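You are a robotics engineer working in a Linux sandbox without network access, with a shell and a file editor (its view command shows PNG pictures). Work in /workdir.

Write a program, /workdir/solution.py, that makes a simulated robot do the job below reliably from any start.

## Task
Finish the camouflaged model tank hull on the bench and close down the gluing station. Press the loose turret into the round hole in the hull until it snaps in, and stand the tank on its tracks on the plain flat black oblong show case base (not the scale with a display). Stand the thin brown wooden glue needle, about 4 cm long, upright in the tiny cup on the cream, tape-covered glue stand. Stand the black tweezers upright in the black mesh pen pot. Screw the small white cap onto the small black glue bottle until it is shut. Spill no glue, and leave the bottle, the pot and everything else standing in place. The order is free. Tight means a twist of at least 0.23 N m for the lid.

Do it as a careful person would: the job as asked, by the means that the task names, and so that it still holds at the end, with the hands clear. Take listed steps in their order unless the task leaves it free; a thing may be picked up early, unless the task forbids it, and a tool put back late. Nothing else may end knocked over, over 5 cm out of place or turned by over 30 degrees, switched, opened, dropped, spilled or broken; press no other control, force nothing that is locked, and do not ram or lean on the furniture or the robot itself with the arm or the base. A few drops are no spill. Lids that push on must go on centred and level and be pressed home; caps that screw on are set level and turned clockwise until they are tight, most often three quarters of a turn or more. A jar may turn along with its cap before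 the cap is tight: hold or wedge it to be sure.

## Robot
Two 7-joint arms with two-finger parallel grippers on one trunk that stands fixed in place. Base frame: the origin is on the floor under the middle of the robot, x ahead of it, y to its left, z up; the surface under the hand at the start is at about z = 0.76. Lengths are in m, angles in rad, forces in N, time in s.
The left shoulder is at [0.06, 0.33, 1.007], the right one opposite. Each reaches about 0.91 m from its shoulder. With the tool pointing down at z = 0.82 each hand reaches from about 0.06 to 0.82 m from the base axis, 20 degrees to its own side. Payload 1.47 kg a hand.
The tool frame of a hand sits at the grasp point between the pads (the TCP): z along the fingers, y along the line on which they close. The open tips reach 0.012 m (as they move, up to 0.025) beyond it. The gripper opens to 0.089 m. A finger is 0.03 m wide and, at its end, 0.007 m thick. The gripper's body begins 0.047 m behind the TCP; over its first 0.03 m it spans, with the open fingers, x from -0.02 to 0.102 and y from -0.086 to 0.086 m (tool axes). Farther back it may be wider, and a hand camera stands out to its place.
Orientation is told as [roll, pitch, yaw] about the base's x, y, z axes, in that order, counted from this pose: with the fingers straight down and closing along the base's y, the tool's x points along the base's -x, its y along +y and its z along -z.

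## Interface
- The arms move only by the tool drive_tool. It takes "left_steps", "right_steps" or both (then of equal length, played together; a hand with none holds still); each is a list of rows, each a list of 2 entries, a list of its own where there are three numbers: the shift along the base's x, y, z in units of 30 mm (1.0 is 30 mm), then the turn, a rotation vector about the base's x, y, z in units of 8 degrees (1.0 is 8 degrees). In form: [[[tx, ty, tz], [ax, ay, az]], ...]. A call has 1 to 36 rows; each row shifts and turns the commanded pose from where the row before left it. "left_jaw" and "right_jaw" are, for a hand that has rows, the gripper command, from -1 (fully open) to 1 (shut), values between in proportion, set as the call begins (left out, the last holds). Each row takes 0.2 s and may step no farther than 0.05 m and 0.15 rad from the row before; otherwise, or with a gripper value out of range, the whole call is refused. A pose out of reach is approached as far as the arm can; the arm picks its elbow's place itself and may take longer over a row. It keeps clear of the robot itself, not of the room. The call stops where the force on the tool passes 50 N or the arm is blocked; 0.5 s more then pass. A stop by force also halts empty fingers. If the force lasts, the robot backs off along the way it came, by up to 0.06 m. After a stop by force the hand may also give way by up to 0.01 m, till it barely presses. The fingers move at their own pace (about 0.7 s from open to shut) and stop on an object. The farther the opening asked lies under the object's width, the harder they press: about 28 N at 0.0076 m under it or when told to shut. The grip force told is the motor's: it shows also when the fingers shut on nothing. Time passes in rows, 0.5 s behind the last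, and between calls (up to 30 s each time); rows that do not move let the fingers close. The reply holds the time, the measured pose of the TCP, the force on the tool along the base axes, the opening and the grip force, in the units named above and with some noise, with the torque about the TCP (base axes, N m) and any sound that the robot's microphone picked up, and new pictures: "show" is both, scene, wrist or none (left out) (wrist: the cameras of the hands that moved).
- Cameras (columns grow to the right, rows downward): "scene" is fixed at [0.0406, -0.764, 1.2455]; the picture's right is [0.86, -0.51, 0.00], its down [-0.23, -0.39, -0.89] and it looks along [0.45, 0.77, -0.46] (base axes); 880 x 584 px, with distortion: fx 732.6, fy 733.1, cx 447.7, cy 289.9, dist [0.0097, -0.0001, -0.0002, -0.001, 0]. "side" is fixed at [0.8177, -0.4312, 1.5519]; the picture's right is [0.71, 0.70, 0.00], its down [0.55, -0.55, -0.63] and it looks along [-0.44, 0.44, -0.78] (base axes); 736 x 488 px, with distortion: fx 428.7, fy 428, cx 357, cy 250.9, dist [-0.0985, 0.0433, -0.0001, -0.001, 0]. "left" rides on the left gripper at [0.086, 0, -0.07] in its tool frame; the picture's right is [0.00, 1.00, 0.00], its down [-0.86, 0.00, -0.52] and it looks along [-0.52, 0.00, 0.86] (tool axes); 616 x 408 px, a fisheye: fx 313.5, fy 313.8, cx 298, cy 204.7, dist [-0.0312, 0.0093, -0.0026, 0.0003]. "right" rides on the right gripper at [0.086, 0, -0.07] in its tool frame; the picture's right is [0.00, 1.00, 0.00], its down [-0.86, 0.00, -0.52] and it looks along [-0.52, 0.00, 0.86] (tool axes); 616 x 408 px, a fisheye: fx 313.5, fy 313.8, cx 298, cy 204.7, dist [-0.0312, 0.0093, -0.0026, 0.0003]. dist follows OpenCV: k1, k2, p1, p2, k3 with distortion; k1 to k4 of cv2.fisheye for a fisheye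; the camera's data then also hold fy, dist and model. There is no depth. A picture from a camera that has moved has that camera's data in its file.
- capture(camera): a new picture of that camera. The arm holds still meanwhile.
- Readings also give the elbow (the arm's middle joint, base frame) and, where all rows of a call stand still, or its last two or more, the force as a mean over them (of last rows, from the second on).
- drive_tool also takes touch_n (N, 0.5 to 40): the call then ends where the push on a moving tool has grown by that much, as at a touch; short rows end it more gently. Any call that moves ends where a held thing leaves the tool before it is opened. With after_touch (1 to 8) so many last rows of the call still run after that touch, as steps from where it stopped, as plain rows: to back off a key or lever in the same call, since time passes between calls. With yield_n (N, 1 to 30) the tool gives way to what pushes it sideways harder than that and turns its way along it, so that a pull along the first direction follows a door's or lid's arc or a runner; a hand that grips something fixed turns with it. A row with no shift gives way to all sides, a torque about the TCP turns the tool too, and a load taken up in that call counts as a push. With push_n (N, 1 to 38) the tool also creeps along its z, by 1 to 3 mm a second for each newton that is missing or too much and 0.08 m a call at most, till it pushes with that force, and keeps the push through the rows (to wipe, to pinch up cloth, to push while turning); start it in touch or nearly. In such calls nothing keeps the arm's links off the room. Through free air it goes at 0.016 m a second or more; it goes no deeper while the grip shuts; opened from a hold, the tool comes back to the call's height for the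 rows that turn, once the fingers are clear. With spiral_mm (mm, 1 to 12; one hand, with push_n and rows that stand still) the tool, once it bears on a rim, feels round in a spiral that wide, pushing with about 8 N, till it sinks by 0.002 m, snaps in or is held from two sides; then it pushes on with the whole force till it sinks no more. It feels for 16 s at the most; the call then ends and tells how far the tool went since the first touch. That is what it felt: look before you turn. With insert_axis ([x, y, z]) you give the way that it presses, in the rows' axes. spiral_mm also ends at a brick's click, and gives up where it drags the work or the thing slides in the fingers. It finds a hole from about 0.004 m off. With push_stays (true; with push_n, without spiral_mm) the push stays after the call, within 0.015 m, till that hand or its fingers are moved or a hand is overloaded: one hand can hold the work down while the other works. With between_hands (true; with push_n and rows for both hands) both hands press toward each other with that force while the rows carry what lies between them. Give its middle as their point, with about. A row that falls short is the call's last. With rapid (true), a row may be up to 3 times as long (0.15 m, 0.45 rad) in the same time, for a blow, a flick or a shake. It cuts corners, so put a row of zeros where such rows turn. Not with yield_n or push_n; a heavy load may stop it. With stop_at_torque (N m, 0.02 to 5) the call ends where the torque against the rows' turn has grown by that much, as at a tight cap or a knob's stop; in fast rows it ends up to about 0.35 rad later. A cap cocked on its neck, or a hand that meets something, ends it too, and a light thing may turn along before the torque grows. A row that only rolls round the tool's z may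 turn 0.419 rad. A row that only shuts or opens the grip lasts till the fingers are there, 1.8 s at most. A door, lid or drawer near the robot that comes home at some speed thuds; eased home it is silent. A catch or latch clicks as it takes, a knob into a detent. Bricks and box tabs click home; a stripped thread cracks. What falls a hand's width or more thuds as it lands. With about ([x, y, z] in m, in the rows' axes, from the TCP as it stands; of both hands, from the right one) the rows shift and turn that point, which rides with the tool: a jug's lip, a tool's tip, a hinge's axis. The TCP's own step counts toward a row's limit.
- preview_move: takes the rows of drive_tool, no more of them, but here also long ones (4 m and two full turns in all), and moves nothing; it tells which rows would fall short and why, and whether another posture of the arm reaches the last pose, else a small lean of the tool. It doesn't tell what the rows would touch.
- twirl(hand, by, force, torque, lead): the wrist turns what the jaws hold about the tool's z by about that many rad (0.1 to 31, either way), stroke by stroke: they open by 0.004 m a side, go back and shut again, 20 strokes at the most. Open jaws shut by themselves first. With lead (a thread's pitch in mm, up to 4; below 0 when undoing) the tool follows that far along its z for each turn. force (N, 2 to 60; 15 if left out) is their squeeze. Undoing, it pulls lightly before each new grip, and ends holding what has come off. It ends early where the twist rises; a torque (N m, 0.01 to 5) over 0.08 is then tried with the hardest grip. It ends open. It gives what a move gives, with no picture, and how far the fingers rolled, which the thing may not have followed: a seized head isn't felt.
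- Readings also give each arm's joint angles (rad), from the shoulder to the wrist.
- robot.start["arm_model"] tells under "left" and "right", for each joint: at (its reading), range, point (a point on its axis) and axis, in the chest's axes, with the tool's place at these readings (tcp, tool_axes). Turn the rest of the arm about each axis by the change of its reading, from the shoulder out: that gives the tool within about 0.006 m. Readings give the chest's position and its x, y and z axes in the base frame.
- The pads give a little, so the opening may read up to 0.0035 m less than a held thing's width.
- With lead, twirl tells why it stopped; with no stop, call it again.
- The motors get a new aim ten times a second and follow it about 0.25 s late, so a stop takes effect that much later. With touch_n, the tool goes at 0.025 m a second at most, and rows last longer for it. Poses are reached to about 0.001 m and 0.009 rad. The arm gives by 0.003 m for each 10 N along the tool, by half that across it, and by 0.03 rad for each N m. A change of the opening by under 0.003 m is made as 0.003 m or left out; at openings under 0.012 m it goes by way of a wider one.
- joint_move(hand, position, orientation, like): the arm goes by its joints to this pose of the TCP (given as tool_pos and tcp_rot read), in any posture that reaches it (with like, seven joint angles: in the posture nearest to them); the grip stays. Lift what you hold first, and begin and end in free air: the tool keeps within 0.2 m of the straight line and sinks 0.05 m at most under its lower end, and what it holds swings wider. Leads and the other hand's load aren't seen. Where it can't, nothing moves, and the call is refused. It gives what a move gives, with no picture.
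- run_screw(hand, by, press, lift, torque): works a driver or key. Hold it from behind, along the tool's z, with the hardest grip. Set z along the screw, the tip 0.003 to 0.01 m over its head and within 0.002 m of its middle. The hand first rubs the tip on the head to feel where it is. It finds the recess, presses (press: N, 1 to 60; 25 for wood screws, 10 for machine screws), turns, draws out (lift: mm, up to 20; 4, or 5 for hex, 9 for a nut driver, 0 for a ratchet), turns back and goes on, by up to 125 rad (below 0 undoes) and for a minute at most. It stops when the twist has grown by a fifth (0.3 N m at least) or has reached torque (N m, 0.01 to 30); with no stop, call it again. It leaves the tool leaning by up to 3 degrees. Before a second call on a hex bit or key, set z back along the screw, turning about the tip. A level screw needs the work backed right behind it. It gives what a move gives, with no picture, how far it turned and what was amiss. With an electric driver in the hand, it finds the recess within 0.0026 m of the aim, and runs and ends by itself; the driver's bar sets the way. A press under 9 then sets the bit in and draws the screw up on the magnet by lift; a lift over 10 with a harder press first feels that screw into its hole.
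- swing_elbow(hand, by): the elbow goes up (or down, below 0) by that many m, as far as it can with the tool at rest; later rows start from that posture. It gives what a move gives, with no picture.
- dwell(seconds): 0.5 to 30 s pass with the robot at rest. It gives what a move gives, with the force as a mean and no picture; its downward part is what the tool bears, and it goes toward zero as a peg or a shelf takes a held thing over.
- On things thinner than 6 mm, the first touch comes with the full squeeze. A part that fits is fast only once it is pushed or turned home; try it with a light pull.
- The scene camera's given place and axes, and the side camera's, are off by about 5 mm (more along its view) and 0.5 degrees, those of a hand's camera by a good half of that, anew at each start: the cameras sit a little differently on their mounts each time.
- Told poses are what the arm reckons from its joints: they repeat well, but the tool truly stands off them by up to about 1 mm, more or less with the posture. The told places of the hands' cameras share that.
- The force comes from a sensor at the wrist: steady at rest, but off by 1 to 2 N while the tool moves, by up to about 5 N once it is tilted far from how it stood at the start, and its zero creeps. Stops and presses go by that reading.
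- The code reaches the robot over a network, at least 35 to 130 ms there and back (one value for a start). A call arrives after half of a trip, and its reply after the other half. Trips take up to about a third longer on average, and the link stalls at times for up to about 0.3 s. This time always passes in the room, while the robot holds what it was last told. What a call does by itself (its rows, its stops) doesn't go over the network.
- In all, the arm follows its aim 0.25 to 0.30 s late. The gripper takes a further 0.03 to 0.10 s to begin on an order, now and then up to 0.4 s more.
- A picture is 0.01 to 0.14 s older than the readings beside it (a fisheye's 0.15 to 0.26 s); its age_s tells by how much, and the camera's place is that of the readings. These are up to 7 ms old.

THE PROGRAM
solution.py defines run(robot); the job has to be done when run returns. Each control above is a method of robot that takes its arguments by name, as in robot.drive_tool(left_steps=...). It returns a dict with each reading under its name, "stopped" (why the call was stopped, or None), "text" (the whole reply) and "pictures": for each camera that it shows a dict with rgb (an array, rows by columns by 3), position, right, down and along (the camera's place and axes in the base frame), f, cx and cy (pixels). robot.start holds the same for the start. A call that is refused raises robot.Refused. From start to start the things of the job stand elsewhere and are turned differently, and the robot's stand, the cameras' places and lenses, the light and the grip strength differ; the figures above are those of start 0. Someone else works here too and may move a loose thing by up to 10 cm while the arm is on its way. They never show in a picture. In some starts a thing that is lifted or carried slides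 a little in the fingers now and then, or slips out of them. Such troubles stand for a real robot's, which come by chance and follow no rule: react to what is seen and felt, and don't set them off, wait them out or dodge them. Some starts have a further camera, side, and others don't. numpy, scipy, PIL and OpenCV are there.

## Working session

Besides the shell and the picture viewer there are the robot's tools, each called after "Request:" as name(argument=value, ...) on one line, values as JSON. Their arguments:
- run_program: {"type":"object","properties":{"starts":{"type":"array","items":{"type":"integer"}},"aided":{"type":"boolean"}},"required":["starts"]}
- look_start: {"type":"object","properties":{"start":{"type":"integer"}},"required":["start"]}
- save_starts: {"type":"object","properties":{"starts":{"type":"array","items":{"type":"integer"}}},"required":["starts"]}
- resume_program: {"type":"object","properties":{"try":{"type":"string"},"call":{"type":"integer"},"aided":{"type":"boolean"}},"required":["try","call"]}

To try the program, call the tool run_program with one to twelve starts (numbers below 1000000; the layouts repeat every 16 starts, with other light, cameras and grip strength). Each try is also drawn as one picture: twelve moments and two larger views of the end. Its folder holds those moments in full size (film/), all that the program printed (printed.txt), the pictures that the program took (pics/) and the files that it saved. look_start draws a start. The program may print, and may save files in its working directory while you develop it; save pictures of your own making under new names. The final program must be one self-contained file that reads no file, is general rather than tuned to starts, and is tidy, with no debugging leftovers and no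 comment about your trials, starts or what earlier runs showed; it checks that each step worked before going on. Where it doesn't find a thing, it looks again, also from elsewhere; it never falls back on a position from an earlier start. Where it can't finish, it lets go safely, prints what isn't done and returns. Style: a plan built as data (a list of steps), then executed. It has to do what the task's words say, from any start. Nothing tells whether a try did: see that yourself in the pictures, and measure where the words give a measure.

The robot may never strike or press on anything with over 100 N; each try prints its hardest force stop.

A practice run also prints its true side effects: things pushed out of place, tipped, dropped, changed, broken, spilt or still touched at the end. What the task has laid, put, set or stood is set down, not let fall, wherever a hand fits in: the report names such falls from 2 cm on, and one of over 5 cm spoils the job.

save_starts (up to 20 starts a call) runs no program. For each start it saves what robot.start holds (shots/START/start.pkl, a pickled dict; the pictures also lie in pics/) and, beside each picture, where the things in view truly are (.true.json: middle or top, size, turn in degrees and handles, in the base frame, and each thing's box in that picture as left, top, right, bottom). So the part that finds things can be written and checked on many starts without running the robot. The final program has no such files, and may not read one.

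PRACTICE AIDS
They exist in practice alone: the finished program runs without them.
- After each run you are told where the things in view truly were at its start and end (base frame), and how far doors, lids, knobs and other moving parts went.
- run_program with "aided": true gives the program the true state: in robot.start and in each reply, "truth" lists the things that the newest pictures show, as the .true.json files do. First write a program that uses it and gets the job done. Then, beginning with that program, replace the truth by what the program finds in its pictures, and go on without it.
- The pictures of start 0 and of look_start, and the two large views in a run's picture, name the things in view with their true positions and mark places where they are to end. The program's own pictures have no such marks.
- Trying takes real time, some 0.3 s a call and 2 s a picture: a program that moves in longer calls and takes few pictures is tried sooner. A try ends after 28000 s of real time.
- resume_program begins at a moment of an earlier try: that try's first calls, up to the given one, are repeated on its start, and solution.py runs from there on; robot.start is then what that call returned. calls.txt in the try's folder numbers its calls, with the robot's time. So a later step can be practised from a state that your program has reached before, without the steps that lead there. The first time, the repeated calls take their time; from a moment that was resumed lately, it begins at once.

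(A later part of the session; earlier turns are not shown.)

View /workdir/runs/035_start10/film.png

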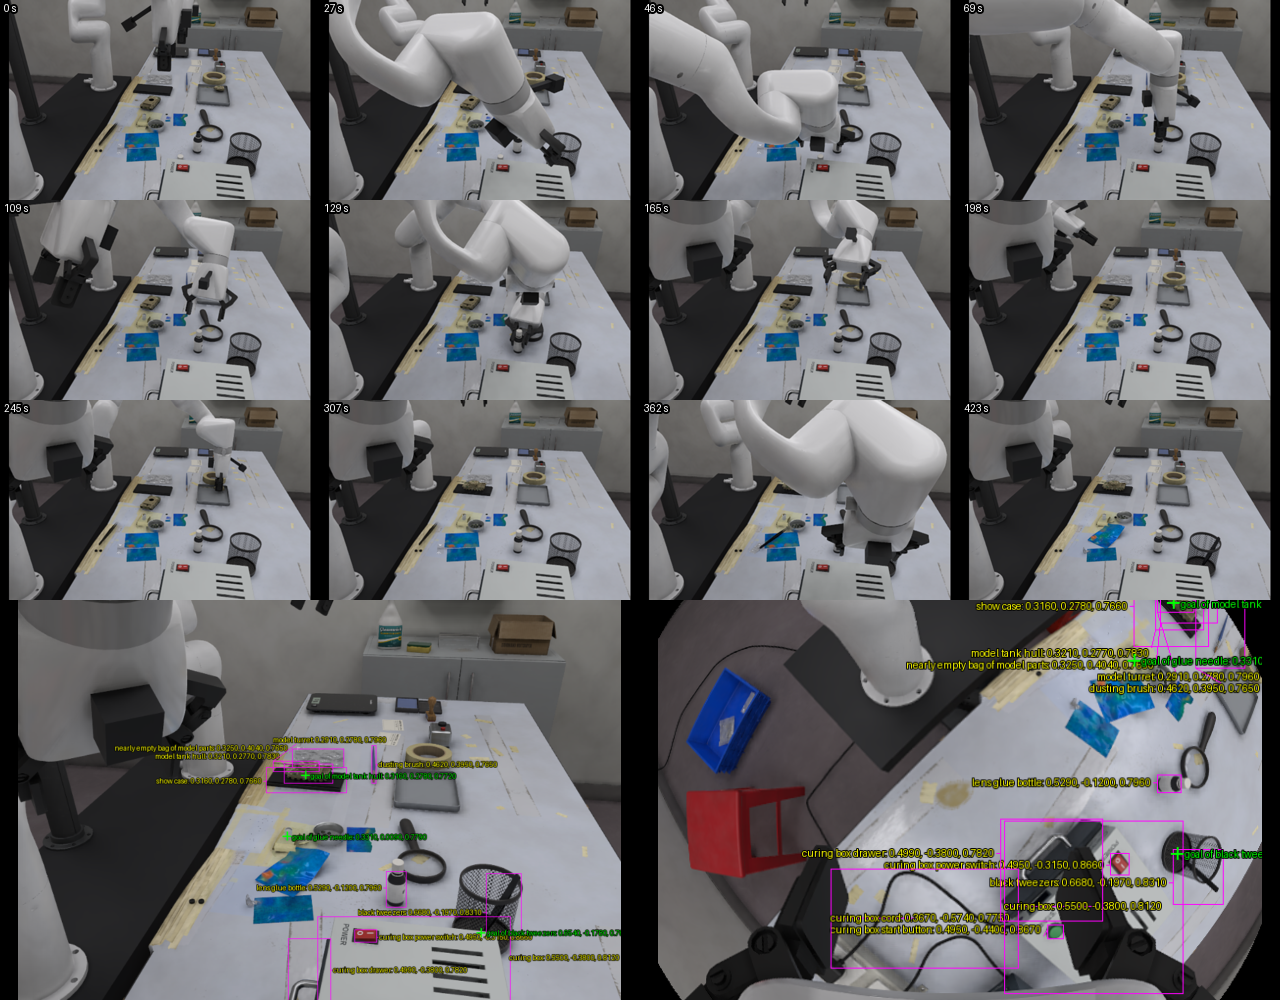

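```bash
cd /workdir; ls; wc -l src/*.py dev/*.py; cat src/a_head.py src/b_arm.py
```

```text
__pycache__
dev
pics
runs
shots
solution.py
src
start0
tools
view
   104 src/a_head.py
   172 src/b_arm.py
   314 src/c_hand.py
    44 src/d_things.py
   150 src/e_bench.py
   320 src/f_job.py
    33 dev/aid.py
    41 dev/base.py
    57 dev/cam.py
    30 dev/e1.py
    16 dev/e10.py
    18 dev/e11.py
    40 dev/e12.py
    23 dev/e13.py
    14 dev/e14.py
    15 dev/e15.py
    23 dev/e16.py
    12 dev/e17.py
    54 dev/e18.py
    51 dev/e19.py
    25 dev/e2.py
     8 dev/e20.py
    28 dev/e21.py
    19 dev/e3.py
    18 dev/e4.py
     9 dev/e5.py
    19 dev/e6.py
    15 dev/e7.py
    14 dev/e8.py
    40 dev/e9.py
    54 dev/eyes_aided.py
    59 dev/kin.py
   229 dev/old_c_hand.py
     1 dev/p.py
     8 dev/resume_base.py
    37 dev/trace.py
    34 dev/why.py
  2148 total
"""Finish the model tank and close down the gluing station.

A tool pose is the array (x, y, z, heading, tilt).  The jaws always close along a level line.  The
heading is the compass direction of the hand's camera side; the tilt is 0 with the fingers straight
down and grows as the camera side rises.  Lengths are in m, angles in rad.
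"""
import math
import warnings
from dataclasses import dataclass, replace
from functools import lru_cache

import cv2
import numpy as np
from scipy import ndimage
from scipy.spatial.transform import Rotation

BENCH = 0.76            # height of the bench top
CLUTTER = 0.779         # only the fingers go below this height
AIRY = 1.0              # height at which an arm may change its posture
WIDE_OPEN = 0.0888
DEG = math.pi / 180
UP = np.array([0.0, 0.0, 1.0])


class Setback(Exception):
    """A step did not work; the message says how that showed."""


# ------------------------------------------------------------------------------------- geometry

def norm(v, **kw):
    return np.linalg.norm(v, axis=-1, **kw)


def wrap(angle):
    return (angle + math.pi) % math.tau - math.pi


def compass(angle):
    """Level unit vector(s) at the angle from the base's x."""
    angle = np.asarray(angle, float)
    return np.stack([np.cos(angle), np.sin(angle), 0 * angle], -1)


def bearing(v):
    return math.atan2(v[1], v[0])


def circle(count):
    return np.arange(count) * math.tau / count


def level(p, z):
    return np.array([p[0], p[1], z])


def turn(axis, angle):
    """Rotation matrices about the coordinate axis with this index."""
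    angle = np.asarray(angle, float)
    i, j = (axis + 1) % 3, (axis + 2) % 3
    m = np.zeros(angle.shape + (3, 3))
    m[..., axis, axis] = 1
    m[..., i, i] = m[..., j, j] = np.cos(angle)
    m[..., j, i] = np.sin(angle)
    m[..., i, j] = -m[..., j, i]
    return m


def tool_axes(pose):
    return turn(2, pose[..., 3]) @ turn(1, -pose[..., 4]) * [1, -1, -1]


def pose_for(point, heading, tilt=0.0, spot=(0.0, 0.0, 0.0)):
    """The pose that brings a spot, given in tool axes, to the point."""
    pose = np.array([*point, heading, tilt], float)
    pose[:3] -= tool_axes(pose) @ spot
    return pose


def moved(pose, shift):
    return pose + np.r_[shift, 0, 0]


def raised(pose, height):
    return moved(pose, UP * max(height - pose[2], 0))


def between(keys, count):
    """The keys (next to last axis) joined by straight lines of so many steps each."""
    keys = np.asarray(keys, float)
    share = np.arange(1, count + 1)[:, None] / count
    legs = keys[..., :-1, None, :] + share * np.diff(keys, axis=-2)[..., None, :]
    return np.concatenate([keys[..., :1, :], legs.reshape(*keys.shape[:-2], -1, keys.shape[-1])], -2)


def oblong(length, width, start=None):
    """Corners of a rectangle along x, centred unless its start is given."""
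    x = -length / 2 if start is None else start
    return np.array([[x, -width / 2], [x + length, -width / 2], [x + length, width / 2], [x, width / 2]])


def disc(radius, count=24):
    return radius * compass(circle(count))[:, :2]


# ------------------------------------------------------------------------------ arms and the room

FINGERS, BODY, LINKS = slice(0, 46), slice(46, 66), slice(66, 74)     # the balls round a whole arm


def tip_reach(gap):
    """How far the fingertips stand out beyond the TCP at this opening."""
    return float(np.interp(gap, [0, 0.011, 0.022, 0.045, 0.067, WIDE_OPEN],
                           [0.0244, 0.025, 0.0253, 0.0236, 0.0195, 0.0124]))


def hand_balls(gap):
    """Balls (x, y, z, radius; tool axes) that cover the fingers, and those of the rest of the hand."""
    tip, y = tip_reach(gap), gap / 2
    fingers = [(x, y + 0.0035, tip - back, 0.0035)
               for x in (-0.012, -0.004, 0.004, 0.012) for back in (0.0035, 0.013, 0.025, 0.037)]
    fingers += [(x, y + 0.008, tip - back, 0.005) for x in (-0.004, 0.004) for back in (0.012, 0.024, 0.036)]
    fingers += [(0, y + 0.014, tip - 0.05, 0.012)]
    body = [(0, 0.04 + 0.41 * gap, -0.04 - 0.3 * gap, 0.013), (0, 0.02 + 0.25 * gap, -0.045, 0.014),
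            (0, 0.032, -0.067, 0.023), (0, 0.011, -0.067, 0.023), (0, 0.024, -0.1, 0.03), (0, 0.014, -0.135, 0.039)]
    fingers, body = (np.vstack([part, np.multiply(part, [1, -1, 1, 1])]) for part in (fingers, body))
    middle = [(-0.037, 0, -0.099, 0.022), (-0.036, 0, -0.112, 0.021), (-0.015, 0, -0.08, 0.022), (0.09, 0, -0.08, 0.019),
              (0.07, 0, -0.097, 0.01), (0.05, 0, -0.111, 0.01), (0, 0, -0.18, 0.05), (0, 0, -0.23, 0.05)]
    return fingers, np.vstack([body, middle])


def carried(balls, place, axes):
    """Tool-frame balls in the base frame, for any array of tool places and axes."""
    centres = place[..., None, :] + balls[:, :3] @ np.swapaxes(axes, -1, -2)
    return np.concatenate([centres, np.broadcast_to(balls[:, 3:], centres.shape[:-1] + (1,))], -1)


def ball_gap(a, b):
    """Least distance between two sets of balls (next to last axis)."""
    a, b = a.astype(np.float32), b.astype(np.float32)
    apart = a[..., :3] @ np.swapaxes(-2 * b[..., :3], -1, -2)
    apart += (a[..., :3] ** 2).sum(-1)[..., :, None]
    apart += (b[..., :3] ** 2).sum(-1)[..., None, :] + 1e-6
    np.sqrt(apart, out=apart)
    apart -= a[..., :, None, 3]
    apart -= b[..., None, :, 3]
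    return apart.reshape(*apart.shape[:-2], apart.shape[-2] * apart.shape[-1]).min(-1)


class Chain:
    """Kinematics of one arm; every method takes whole arrays of postures."""

    UPPER = np.array([0.0525, 0, 0.293])
    FORE = np.array([-0.0775, 0, 0.3425])
    HAND = np.array([-0.076, 0, 0.2468])
    FLIP = np.diag([-1.0, -1.0, 1.0])

    def __init__(self, model, chest):
        self.shoulder = np.add(model["point"][0], chest)
        self.limits = np.array(model["range"])
        self.limits[3, 0] = 0.48                # the arm is stretched straight at 0.4
        self.sign = np.ones(7)
        self.sign[::2] = np.sign(model["axis"][0][2])

    def forward(self, q):
        """Place and axes of the tool, the elbow, the wrist, and the axes of the seven links."""
        links, axes = [], np.eye(3)
        for joint in range(7):
            axes = axes @ turn(2 - joint % 2, q[..., joint] * self.sign[joint])
            links.append(axes)
        elbow = self.shoulder + links[2] @ self.UPPER
        wrist = elbow + links[3] @ self.FORE
        return wrist + links[5] @ self.HAND, axes @ self.FLIP, elbow, wrist, links

    def postures(self, pose):
        """All postures that reach the pose, on a grid of angles of the last joint."""
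        q7 = np.linspace(*self.limits[6], 240)
        r6 = tool_axes(pose) @ self.FLIP @ turn(2, -q7)
        span = pose[:3] - r6 @ self.HAND - self.shoulder
        length = norm(span, keepdims=True)
        a, b = norm(self.UPPER), norm(self.FORE)
        found = []
        with np.errstate(invalid="ignore", divide="ignore"):
            q4 = (np.arccos((length[:, 0] ** 2 - a * a - b * b) / (2 * a * b))
                  + math.atan2(*self.UPPER[::2]) - math.atan2(*self.FORE[::2]))
            bend = turn(1, q4)
            u, u3 = span / length, (self.UPPER + bend @ self.FORE) / length
            v3 = np.cross([0, 1, 0], u3)
            along = (u * r6[:, :, 1]).sum(1, keepdims=True)
            across = r6[:, :, 1] - along * u
            size = norm(across, keepdims=True)
            cos = -((bend[:, :, 2] * u3).sum(1) / (bend[:, :, 2] * v3).sum(1))[:, None] * along / size
            for side in (1, -1):
                v = (cos * across + side * np.sqrt(1 - cos ** 2) * np.cross(u, across)) / size
                r3 = np.stack([u, v, np.cross(u, v)], 2) @ np.stack([u3, v3, np.cross(u3, v3)], 1)
                rest = np.swapaxes(r3 @ bend, 1, 2) @ r6
                q5, q6 = np.arctan2(-rest[:, 0, 1], rest[:, 1, 1]), np.arctan2(-rest[:, 2, 0], rest[:, 2, 2])
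                for k in (1, -1):
                    found.append(np.c_[np.arctan2(k * r3[:, 1, 2], k * r3[:, 0, 2]), k * np.arccos(r3[:, 2, 2]),
                                       np.arctan2(k * r3[:, 2, 1], -k * r3[:, 2, 0]), q4, q5, q6, q7])
            q = np.vstack(found) * self.sign
            return q[self.leeway(q).min(1) > 0.15]

    def good_postures(self, pose, count):
        """The most relaxed postures at the pose, unlike each other."""
        q, chosen = self.postures(pose), []
        q = q[np.argsort(self.strain(q))]
        while len(q) and len(chosen) < count:
            chosen.append(q[0])
            q = q[norm(q - q[0]) > 1.0]
        return chosen

    def leeway(self, q):
        return np.minimum(q - self.limits[:, 0], self.limits[:, 1] - q)

    def strain(self, q):
        """How awkward a posture is: joints near their limits, a low elbow, twisted arms."""
        low_elbow = self.shoulder[2] + 0.3 - self.forward(q)[2][..., 2]
        return (12 * (np.clip(0.45 - self.leeway(q), 0, None) ** 2).sum(-1) + 2 * low_elbow
                + 0.05 * q[..., 2] ** 2 + 0.02 * q[..., 4] ** 2)

    def follow(self, q, path):
        """The postures through which the robot's least-motion control takes q along the paths."""
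        goal_axes, trail, miss = tool_axes(path), [], 0
        for step in range(path.shape[-2]):
            for _ in range(2):
                place, axes, elbow, wrist, links = self.forward(q)
                pivots = np.stack([self.shoulder + 0 * place] * 3 + [elbow, wrist, wrist, place], -2)
                spins = np.stack([link[..., 2 - j % 2] for j, link in enumerate(links)], -2) * self.sign[:, None]
                rates = np.concatenate([np.cross(spins, place[..., None, :] - pivots), spins], -1)
                twist = np.cross(axes, goal_axes[..., step, :, :], axis=-2).sum(-1) / 2
                error = np.concatenate([path[..., step, :3] - place, twist], -1)
                square = np.swapaxes(rates, -1, -2) @ rates + 1e-5 * np.eye(6)
                q = q + (rates @ np.linalg.solve(square, error[..., None]))[..., 0]
            trail.append(q)
            miss = np.maximum(miss, norm(error[..., :3]))
        return np.stack(trail, -2), miss

    def link_balls(self, q):
        """Balls round the upper arm (three), the forearm (three) and the wrist (two)."""
        _, _, elbow, wrist, links = self.forward(q)
        knee = elbow + links[3][..., 0] * self.FORE[0]
        centres = [self.shoulder + 0 * elbow, (self.shoulder + elbow) / 2, elbow, 0.8 * knee + 0.2 * wrist,
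                   0.55 * knee + 0.45 * wrist, 0.25 * knee + 0.75 * wrist, wrist, wrist + links[5][..., 0] * self.HAND[0]]
        radii = np.broadcast_to([0.075, 0.075, 0.075, 0.06, 0.055, 0.055, 0.06, 0.05], elbow.shape[:-1] + (8,))
        return np.concatenate([np.stack(centres, -2), radii[..., None]], -1)


class Room:
    """What stands on the bench, as outlines with heights, for measuring clearances."""

    CELL, CORNER, CELLS = 0.002, np.array([-0.1, -0.9]), (600, 900)

    def __init__(self, blocks):
        cells = {}
        for outline, top in blocks:
            corners = np.round((outline - self.CORNER)[:, ::-1] / self.CELL).astype(np.int32)
            cells.setdefault(top, []).append(corners.tobytes())
        self.layers = [(np.float32(top), self.distances(*outlines)) for top, outlines in cells.items()]

    @staticmethod
    @lru_cache(32)
    def distances(*outlines):
        """For each cell, the square of the level distance to the nearest of the outlines."""
        free = np.ones(Room.CELLS, np.uint8)
        for outline in outlines:
            cv2.fillPoly(free, [np.frombuffer(outline, np.int32).reshape(-1, 2)], 0)
        return (cv2.distanceTransform(free, cv2.DIST_L2, 5).ravel() * np.float32(Room.CELL)) ** 2

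    def clearance(self, balls, floor=-1.0):
        cell = np.clip(np.round((balls[..., :2] - self.CORNER) / self.CELL).astype(int), 0, np.subtract(self.CELLS, 1))
        cell, z = cell[..., 0] * self.CELLS[1] + cell[..., 1], balls[..., 2].astype(np.float32)
        square = np.full_like(z, np.inf)
        for top, aside in self.layers:
            np.minimum(square, aside[cell] + np.maximum(z - top, 0) ** 2, out=square)
        return (np.minimum(np.sqrt(square), z - floor) - balls[..., 3]).min(-1)
```

```bash
cd /workdir; cat src/c_hand.py src/d_things.py
```

```text
# --------------------------------------------------------------------------------------- motion

DOWNWARD = np.diag([-1.0, 1.0, -1.0])       # tool axes at roll, pitch and yaw 0
TRUNK = np.array([(0.06, y, z, 0.065) for y in (0.33, -0.33) for z in (0.78, 0.86, 0.94)]
                 + [(-0.1, 0, z, 0.04) for z in np.arange(0.8, 1.6, 0.06)])
NO_LOAD = np.zeros((0, 4))
HEADROOM = 0.012                            # least clearance of the fingers and their load in flight
FLIGHT_LEVELS = [0.82, 0.835, 0.85, 0.88, 0.92, 0.97, 1.03, 1.1]


@dataclass
class Way:
    """One way of doing something: the poses that a hand goes through, and what speaks against it."""
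    hand: "Hand"
    poses: list
    gap: float
    cost: float = 0.0


@dataclass
class Route:
    """How a hand gets to a way and on through it: the key poses, and the trail of its postures."""
    cost: float
    way: Way
    keys: list
    by_joints: bool                         # whether it first has to go by its joints to the trail's start
    trail: np.ndarray = None


def rows_through(place, axes, poses):
    """The shifts and turns that lead from the place and axes through the poses."""
    turns = tool_axes(poses) @ np.swapaxes([axes, *tool_axes(poses[:-1])], 1, 2)
    return list(np.c_[np.diff([place, *poses[:, :3]], axis=0), Rotation.from_matrix(turns).as_rotvec()])


def penalty(clearance, least, ample):
    """0 with ample clearance, rising to 3 at the least that is allowed, endless below that."""
    return np.where(clearance < least, np.inf, 3 * np.clip((ample - clearance) / (ample - least), 0, 1) ** 2)


def crowding(arms, other):
    """Penalty for how close an arm, in any array of postures, comes to the other; both are given as balls."""
    cost = penalty(np.minimum(ball_gap(arms[..., LINKS, :], other), ball_gap(arms, other[LINKS])), 0.04, 0.08)
    close = norm(arms[..., 0, :3] - other[0, :3]) < 0.35
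    near = arms[close]
    bodies = np.minimum(ball_gap(near[:, BODY], other[:LINKS.start]), ball_gap(near[:, FINGERS], other[BODY]))
    cost[close] += penalty(bodies, 0.004, 0.03) + penalty(ball_gap(near[:, FINGERS], other[FINGERS]), 0.0, 0.005)
    return cost


def flight_cost(room, place, axes, gap, load):
    """Penalty for how close a hand and its load come to things at these places in the air."""
    fingers, body = hand_balls(gap)
    ends = room.clearance(carried(np.vstack([fingers, load]), place, axes), CLUTTER)
    return (penalty(room.clearance(carried(body, place, axes), CLUTTER), 0.005, 0.03)
            + np.where(ends < HEADROOM, np.inf, 0))


class Hand:
    """One arm with its gripper: readings, straight moves, and routes that keep clear of everything."""

    def __init__(self, robot, side, readings):
        self.robot, self.side, self.readings = robot, side, readings
        self.chain = Chain(robot.start["arm_model"][side], robot.start["chest position"])
        self.other = None
        self.hold = None                        # what the hand has picked up
        self.aim = None                         # the commanded place and axes, while they are known
        self.rest = np.array([0.3, math.copysign(0.44, self.chain.shoulder[1]), 1.12])

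    def read(self, name):
        return np.array(self.readings[f"{self.side}_{name}"])

    place = property(lambda self: self.read("tool_pos"))
    axes = property(lambda self: Rotation.from_euler("xyz", self.read("tcp_rot")).as_matrix() @ DOWNWARD)
    joints = property(lambda self: self.read("joint angles"))
    gap = property(lambda self: float(self.read("finger_gap")))
    load = property(lambda self: self.hold.balls if self.hold else NO_LOAD)

    @property
    def pose(self):
        axes = self.axes
        return np.r_[self.place, math.atan2(axes[0, 1], -axes[1, 1]), math.atan2(axes[2, 0], -axes[2, 2])]

    def call(self, control, **arguments):
        try:
            reply = getattr(self.robot, control)(**arguments)
        except self.robot.Refused as refusal:
            raise Setback(f"{control} was refused: {refusal}") from None
        self.readings.update(reply)
        return reply

    def steps(self, rows):
        """The robot's form of the rows; here a row is a shift in m and a rotation vector in rad."""
        return {f"{self.side}_steps": [[(row[:3] / 0.03).tolist(), (row[3:] / (8 * DEG)).tolist()]
                                       for row in np.asarray(rows, float)]}

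    def drive(self, rows, gap=None, **options):
        options.update(self.steps(rows))
        if gap is not None:
            options[f"{self.side}_jaw"] = float(np.clip(1 - 2 * gap / WIDE_OPEN, -1, 1))
        aim, self.aim = self.aim, None
        reply = self.call("drive_tool", **options)
        if self.hold and self.gap < self.hold.width / 2:
            raise Setback(f"the {self.hold.name} slipped out of the fingers")
        if gap is not None and not reply["stopped"]:
            self.aim = aim
        return reply

    def set_gap(self, gap):
        self.drive(np.zeros((1, 6)), gap)

    def line(self, *poses, step=None, **options):
        """Straight through the poses, turning the short way round; tells why it stopped, if it did."""
        step = step or (0.03 if self.hold else 0.04)
        keys = np.array([self.pose, *poses])
        keys[:, 3] = np.unwrap(keys[:, 3])
        (place, axes), rows = self.aim or (self.place, self.axes), []
        for a, b in zip(keys, keys[1:]):
            count = max(math.ceil(norm(b[:3] - a[:3]) / step), math.ceil(norm(b[3:] - a[3:]) / 0.13), 1)
            if rows and rows[-1][:3] @ (b - a)[:3] < 0.9 * norm(rows[-1][:3]) * norm((b - a)[:3]):
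                rows.append(np.zeros(6))        # the arm would cut the corner otherwise
            rows += rows_through(place, axes, between([a, b], count)[1:])
            place, axes = b[:3], tool_axes(b)
        for first in range(0, len(rows), 36):
            reply = self.drive(rows[first:first + 36], **options)
            if reply["stopped"]:
                return reply["stopped"]
            if any("out of reach" in key for key in reply):
                raise Setback(f"the {self.side} arm was at the end of its reach")
        self.aim = place, axes
        return None

    def go(self, *poses, **options):
        """Like line, but the hand has to get there."""
        for _ in range(3):
            stopped = self.line(*poses, **options)
            if stopped and "left the tool" not in stopped:
                raise Setback(f"the {self.side} hand was {stopped}")
            if not stopped:
                if norm(self.place - poses[-1][:3]) < 0.002 and abs(self.axes - tool_axes(poses[-1])).max() < 0.03:
                    return
                self.aim, poses = None, poses[-1:]
        raise Setback(f"the {self.side} hand did not reach its place")

    def touch(self, pose, force=3.0):
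        """Slowly toward the pose; tells whether something was met on the way."""
        return bool(self.line(pose, step=0.004, touch_n=force))

    def press(self, rows, force):
        """Push down with the force through the rows, then ease off; tells what was heard."""
        heard = self.drive(rows, push_n=force).get("heard") or ""
        self.drive(np.zeros((1, 6)))
        self.drive([[0, 0, 0.0003 * max(self.read("wrist_force")[2] - 3, 0), 0, 0, 0]])
        return str(heard)

    def balls(self, q=None, gap=None):
        """Balls round the whole arm, as it stands unless told otherwise."""
        q = self.joints if q is None else q
        hand = carried(np.vstack(hand_balls(self.gap if gap is None else gap)), *self.chain.forward(q)[:2])
        return np.concatenate([hand, self.chain.link_balls(q)], -2)

    def arm_cost(self, room, trails, gap):
        """Penalty for trails of postures: strain, and closeness to the room and to the robot.

        A trail that begins in the present posture may take a few steps to get out of a tight spot.
        """
        balls = self.balls(trails, gap)
        body, links = balls[..., BODY, :], balls[..., LINKS, :]
        own = np.minimum(ball_gap(np.concatenate([balls[..., :LINKS.start:3, :], links[..., 2:, :]], -2), TRUNK),
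                         ball_gap(body, links[..., :4, :]))
        cost = (penalty(room.clearance(links[..., 1:, :], CLUTTER), 0.01, 0.04) + penalty(own, 0.0, 0.03)
                + penalty(self.chain.leeway(trails).min(-1), 0.12, 0.3) / 3 + self.chain.strain(trails))
        cost += crowding(balls, self.other.balls())
        leaving = np.logical_and.accumulate(np.isinf(cost), -1) & (norm(trails - self.joints) < 0.6)
        return 0.5 * (np.where(leaving, 3, cost).max(-1) + cost[..., -1])

    def rated(self, room, routes, postures):
        """The routes that the arm can follow from the postures, with that cost added."""
        if not routes:
            return []
        trails, miss = self.chain.follow(np.array(postures), between([route.keys for route in routes], 12))
        steps = norm(np.diff(trails, axis=1))
        costs = self.arm_cost(room, trails, max(route.way.gap for route in routes)) + 0.04 * steps.sum(1)
        costs[(miss > 0.004) | (steps.max(1) > 0.9)] = np.inf
        return [replace(route, cost=route.cost + cost, trail=trail)
                for route, cost, trail in zip(routes, costs, trails) if np.isfinite(cost)]

    def direct_routes(self, room, ways, here, q, gap, load):
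        """Routes up, across and down from the pose here, which leave the posture to the robot."""
        routes, haste = [], 2 if len(load) else 1
        for way in ways:
            first = way.poses[0]
            short = wrap(first[3] - here[3])
            for swing in (short, short - math.copysign(math.tau, short))[:1 + (abs(short) > 0.6)]:
                poses = np.add(way.poses, [0, 0, 0, here[3] + swing - first[3], 0])
                heights = np.unique(np.maximum(FLIGHT_LEVELS, min(here[2], first[2])))
                legs = np.array([[here, raised(here, z), raised(poses[0], z), poses[0]] for z in heights])
                paths = between(legs[:, 1:], 14)
                cost = flight_cost(room, paths[..., :3], tool_axes(paths), gap, load).max(-1)
                cost += haste * (2 * norm(np.diff(legs[..., :3], axis=1)).sum(1) + 0.15 * abs(swing))
                if np.isfinite(cost.min()):
                    routes.append(Route(way.cost + cost.min(), way, [*legs[cost.argmin()], *poses[1:]], False))
        return self.rated(room, routes, [q] * len(routes))

    def joint_routes(self, room, ways):
        """Routes by the joints to a fresh posture high above each way's first pose."""
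        routes, postures = [], []
        for way in ways:
            above = raised(way.poses[0], AIRY + len(self.load) * 0.008)
            for q in self.chain.good_postures(above, 4):
                effort = 2 * norm(above[:3] - self.place) + 0.1 * norm(q - self.joints) + (6 if self.hold else 0.8)
                routes.append(Route(way.cost + effort, way, [above, *way.poses], True))
                postures.append(q)
        return self.rated(room, routes, postures)

    def swing_keys(self, room, start, goal):
        """Postures through which the joints can go from start to goal, or None."""
        halfway = (start + goal) / 2
        rests = self.chain.good_postures(np.r_[self.rest, 0, 0], 3)
        for via in ([], [halfway - [0, 0.3 * np.sign(halfway[1]), 0, 0, 0, 0, 0]], *([q] for q in rests)):
            keys = np.array([start, *via, goal])
            trail = between(keys, 30)
            flight = flight_cost(room, *self.chain.forward(trail)[:2], self.gap, self.load).max()
            if np.isfinite(flight + self.arm_cost(room, trail, self.gap)):
                return keys
        return None

    def move_joints(self, goal, depth=0):
        """Go by the joints to the posture, in halves where the robot finds no way."""
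        place, axes = self.chain.forward(goal)[:2]
        with warnings.catch_warnings():
            warnings.simplefilter("ignore")     # any of the angles will do where they aren't unique
            angles = Rotation.from_matrix(axes @ DOWNWARD).as_euler("xyz")
        try:
            reply = self.call("joint_move", hand=self.side, position=place.tolist(),
                              orientation=angles.tolist(), like=goal.tolist())
        except Setback:
            if depth == 2:
                raise
            self.move_joints((self.joints + goal) / 2, depth + 1)
            return self.move_joints(goal, depth + 1)
        self.aim = None
        if reply["stopped"]:
            raise Setback(f"the {self.side} arm was {reply['stopped']}")

    def travel(self, room, route):
        """Go along the route to the first pose of its way, unless it turns out to be barred; tells which."""
        if not route.by_joints:
            rows = rows_through(self.place, self.axes, between(route.keys, 7)[1:])
            if any("fall short" in key for key in self.call("preview_move", **self.steps(rows))):
                return False
            up, across, down = route.keys[1:4]
            self.go(up, (up + across) / 2, across, down)
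            return True
        self.go(raised(self.pose, AIRY + len(self.load) * 0.008))
        keys = self.swing_keys(room, self.joints, route.trail[0])
        if keys is None:
            return False
        for a, b in zip(keys, keys[1:]):
            for q in between([a, b], math.ceil(abs(b - a)[:6].max() / 0.7 + 0.01))[1:]:
                self.move_joints(q)
        self.go(route.way.poses[0])
        return True


def cleared(room, ways, gap, load):
    """The ways with their first pose raised as far as it takes to fly there."""
    kept = []
    for way in ways:
        firsts = np.add(way.poses[0], np.outer(np.arange(0, 0.2, 0.005), [0, 0, 1, 0, 0]))
        cost = flight_cost(room, firsts[:, :3], tool_axes(firsts), gap, load) + 0.06 * np.arange(len(firsts))
        if np.isfinite(cost.min()):
            kept.append(replace(way, poses=[firsts[cost.argmin()], *way.poses[1:]], cost=way.cost + 0.06 * cost.argmin()))
    return kept


def feasible(room, ways):
    """The ways on which the hand itself stays clear of things, with their closeness added to the cost."""
    kept = []
    for way in ways:
        path = between([way.poses[0], *way.poses], 5)
        fingers, body = (carried(balls, path[:, :3], tool_axes(path)) for balls in hand_balls(way.gap))
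        cost = (penalty(room.clearance(body, BENCH), 0.003, 0.02) + penalty(room.clearance(fingers), 0.0, 0.008)).max()
        if np.isfinite(cost):
            kept.append(replace(way, cost=way.cost + float(cost)))
    return kept


def plan_routes(room, work_room, ways, then=None):
    """Routes to the ways, the best first.

    work_room is the room without what the ways are meant to touch.  then tells, for a route, the
    cost of what has to follow it.
    """
    routes = []
    for hand in dict.fromkeys(way.hand for way in ways):
        own = feasible(work_room, cleared(room, [way for way in ways if way.hand is hand], hand.gap, hand.load))
        routes += hand.direct_routes(room, own, hand.pose, hand.joints, hand.gap, hand.load)
        routes += hand.joint_routes(room, own)
    routes.sort(key=lambda route: route.cost)
    if then:
        whole, least = [], math.inf
        for route in routes[:150]:
            if whole and route.cost + least - 0.5 > whole[0].cost:
                break
            more = then(route)
            if np.isfinite(more):
                least = min(least, more, 3.0)
                whole = sorted(whole + [replace(route, cost=route.cost + more)], key=lambda route: route.cost)
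        routes = whole
    if not routes:
        raise Setback("no arm can get there")
    return routes

# ------------------------------------------------------------------------------------ the things

@dataclass
class Thing:
    """Where a thing is: the foot of its axis, and the direction in which it points."""
    place: np.ndarray
    angle: float = 0.0

    def point(self, along, up=0.0):
        return self.place + along * compass(self.angle) + up * UP

    def spread(self, points):
        """Points given in the thing's own axes, in the base frame."""
        n = points.shape[-1]
        return points @ turn(2, self.angle)[:n, :n].T + self.place[:n]

    def like(self, other, pose):
        """The pose that stands to this thing as the given one does to the other."""
        swing = wrap(self.angle - other.angle)
        return np.r_[self.place + turn(2, swing) @ (pose[:3] - other.place), pose[3] + swing, pose[4]]


BOTTLE_TOP, CUP_DEPTH, POT_TOP, POT_FLOOR, DECK, CASE_TOP = 0.073, 0.019, 0.098, 0.004, 0.022, 0.012
HULL = oblong(0.104, 0.05, -0.0555)         # about the hole, which lies a little toward the front
TURRET = [oblong(0.046, 0.034, -0.026), oblong(0.08, 0.004, 0)]

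# Outlines and heights of the room that each thing takes up.
BLOCKS = {
    "cap": [(disc(0.009), 0.016)],
    "bottle": [(disc(0.014), 0.079)],
    "turret": [(outline, 0.018) for outline in TURRET],
    "hull": [(HULL, DECK)],
    "tank": [(HULL, DECK), (oblong(0.052, 0.034), 0.034), (oblong(0.16, 0.004), 0.034)],
    "case": [(oblong(0.17, 0.08), CASE_TOP)],
    "tweezers": [],
    "pot": [(disc(0.041), POT_TOP)],
    "filled pot": [(disc(0.052), 0.147)],
    "needle": [],
    "cup": [(disc(0.007), CUP_DEPTH)],
    "filled cup": [(disc(0.018), 0.037)],
    "stand": [(oblong(0.079, 0.04), 0.025)],
    "curing box": [(oblong(0.19, 0.19), 0.111), (oblong(0.04, 0.09, 0.095), 0.055)],
}
```

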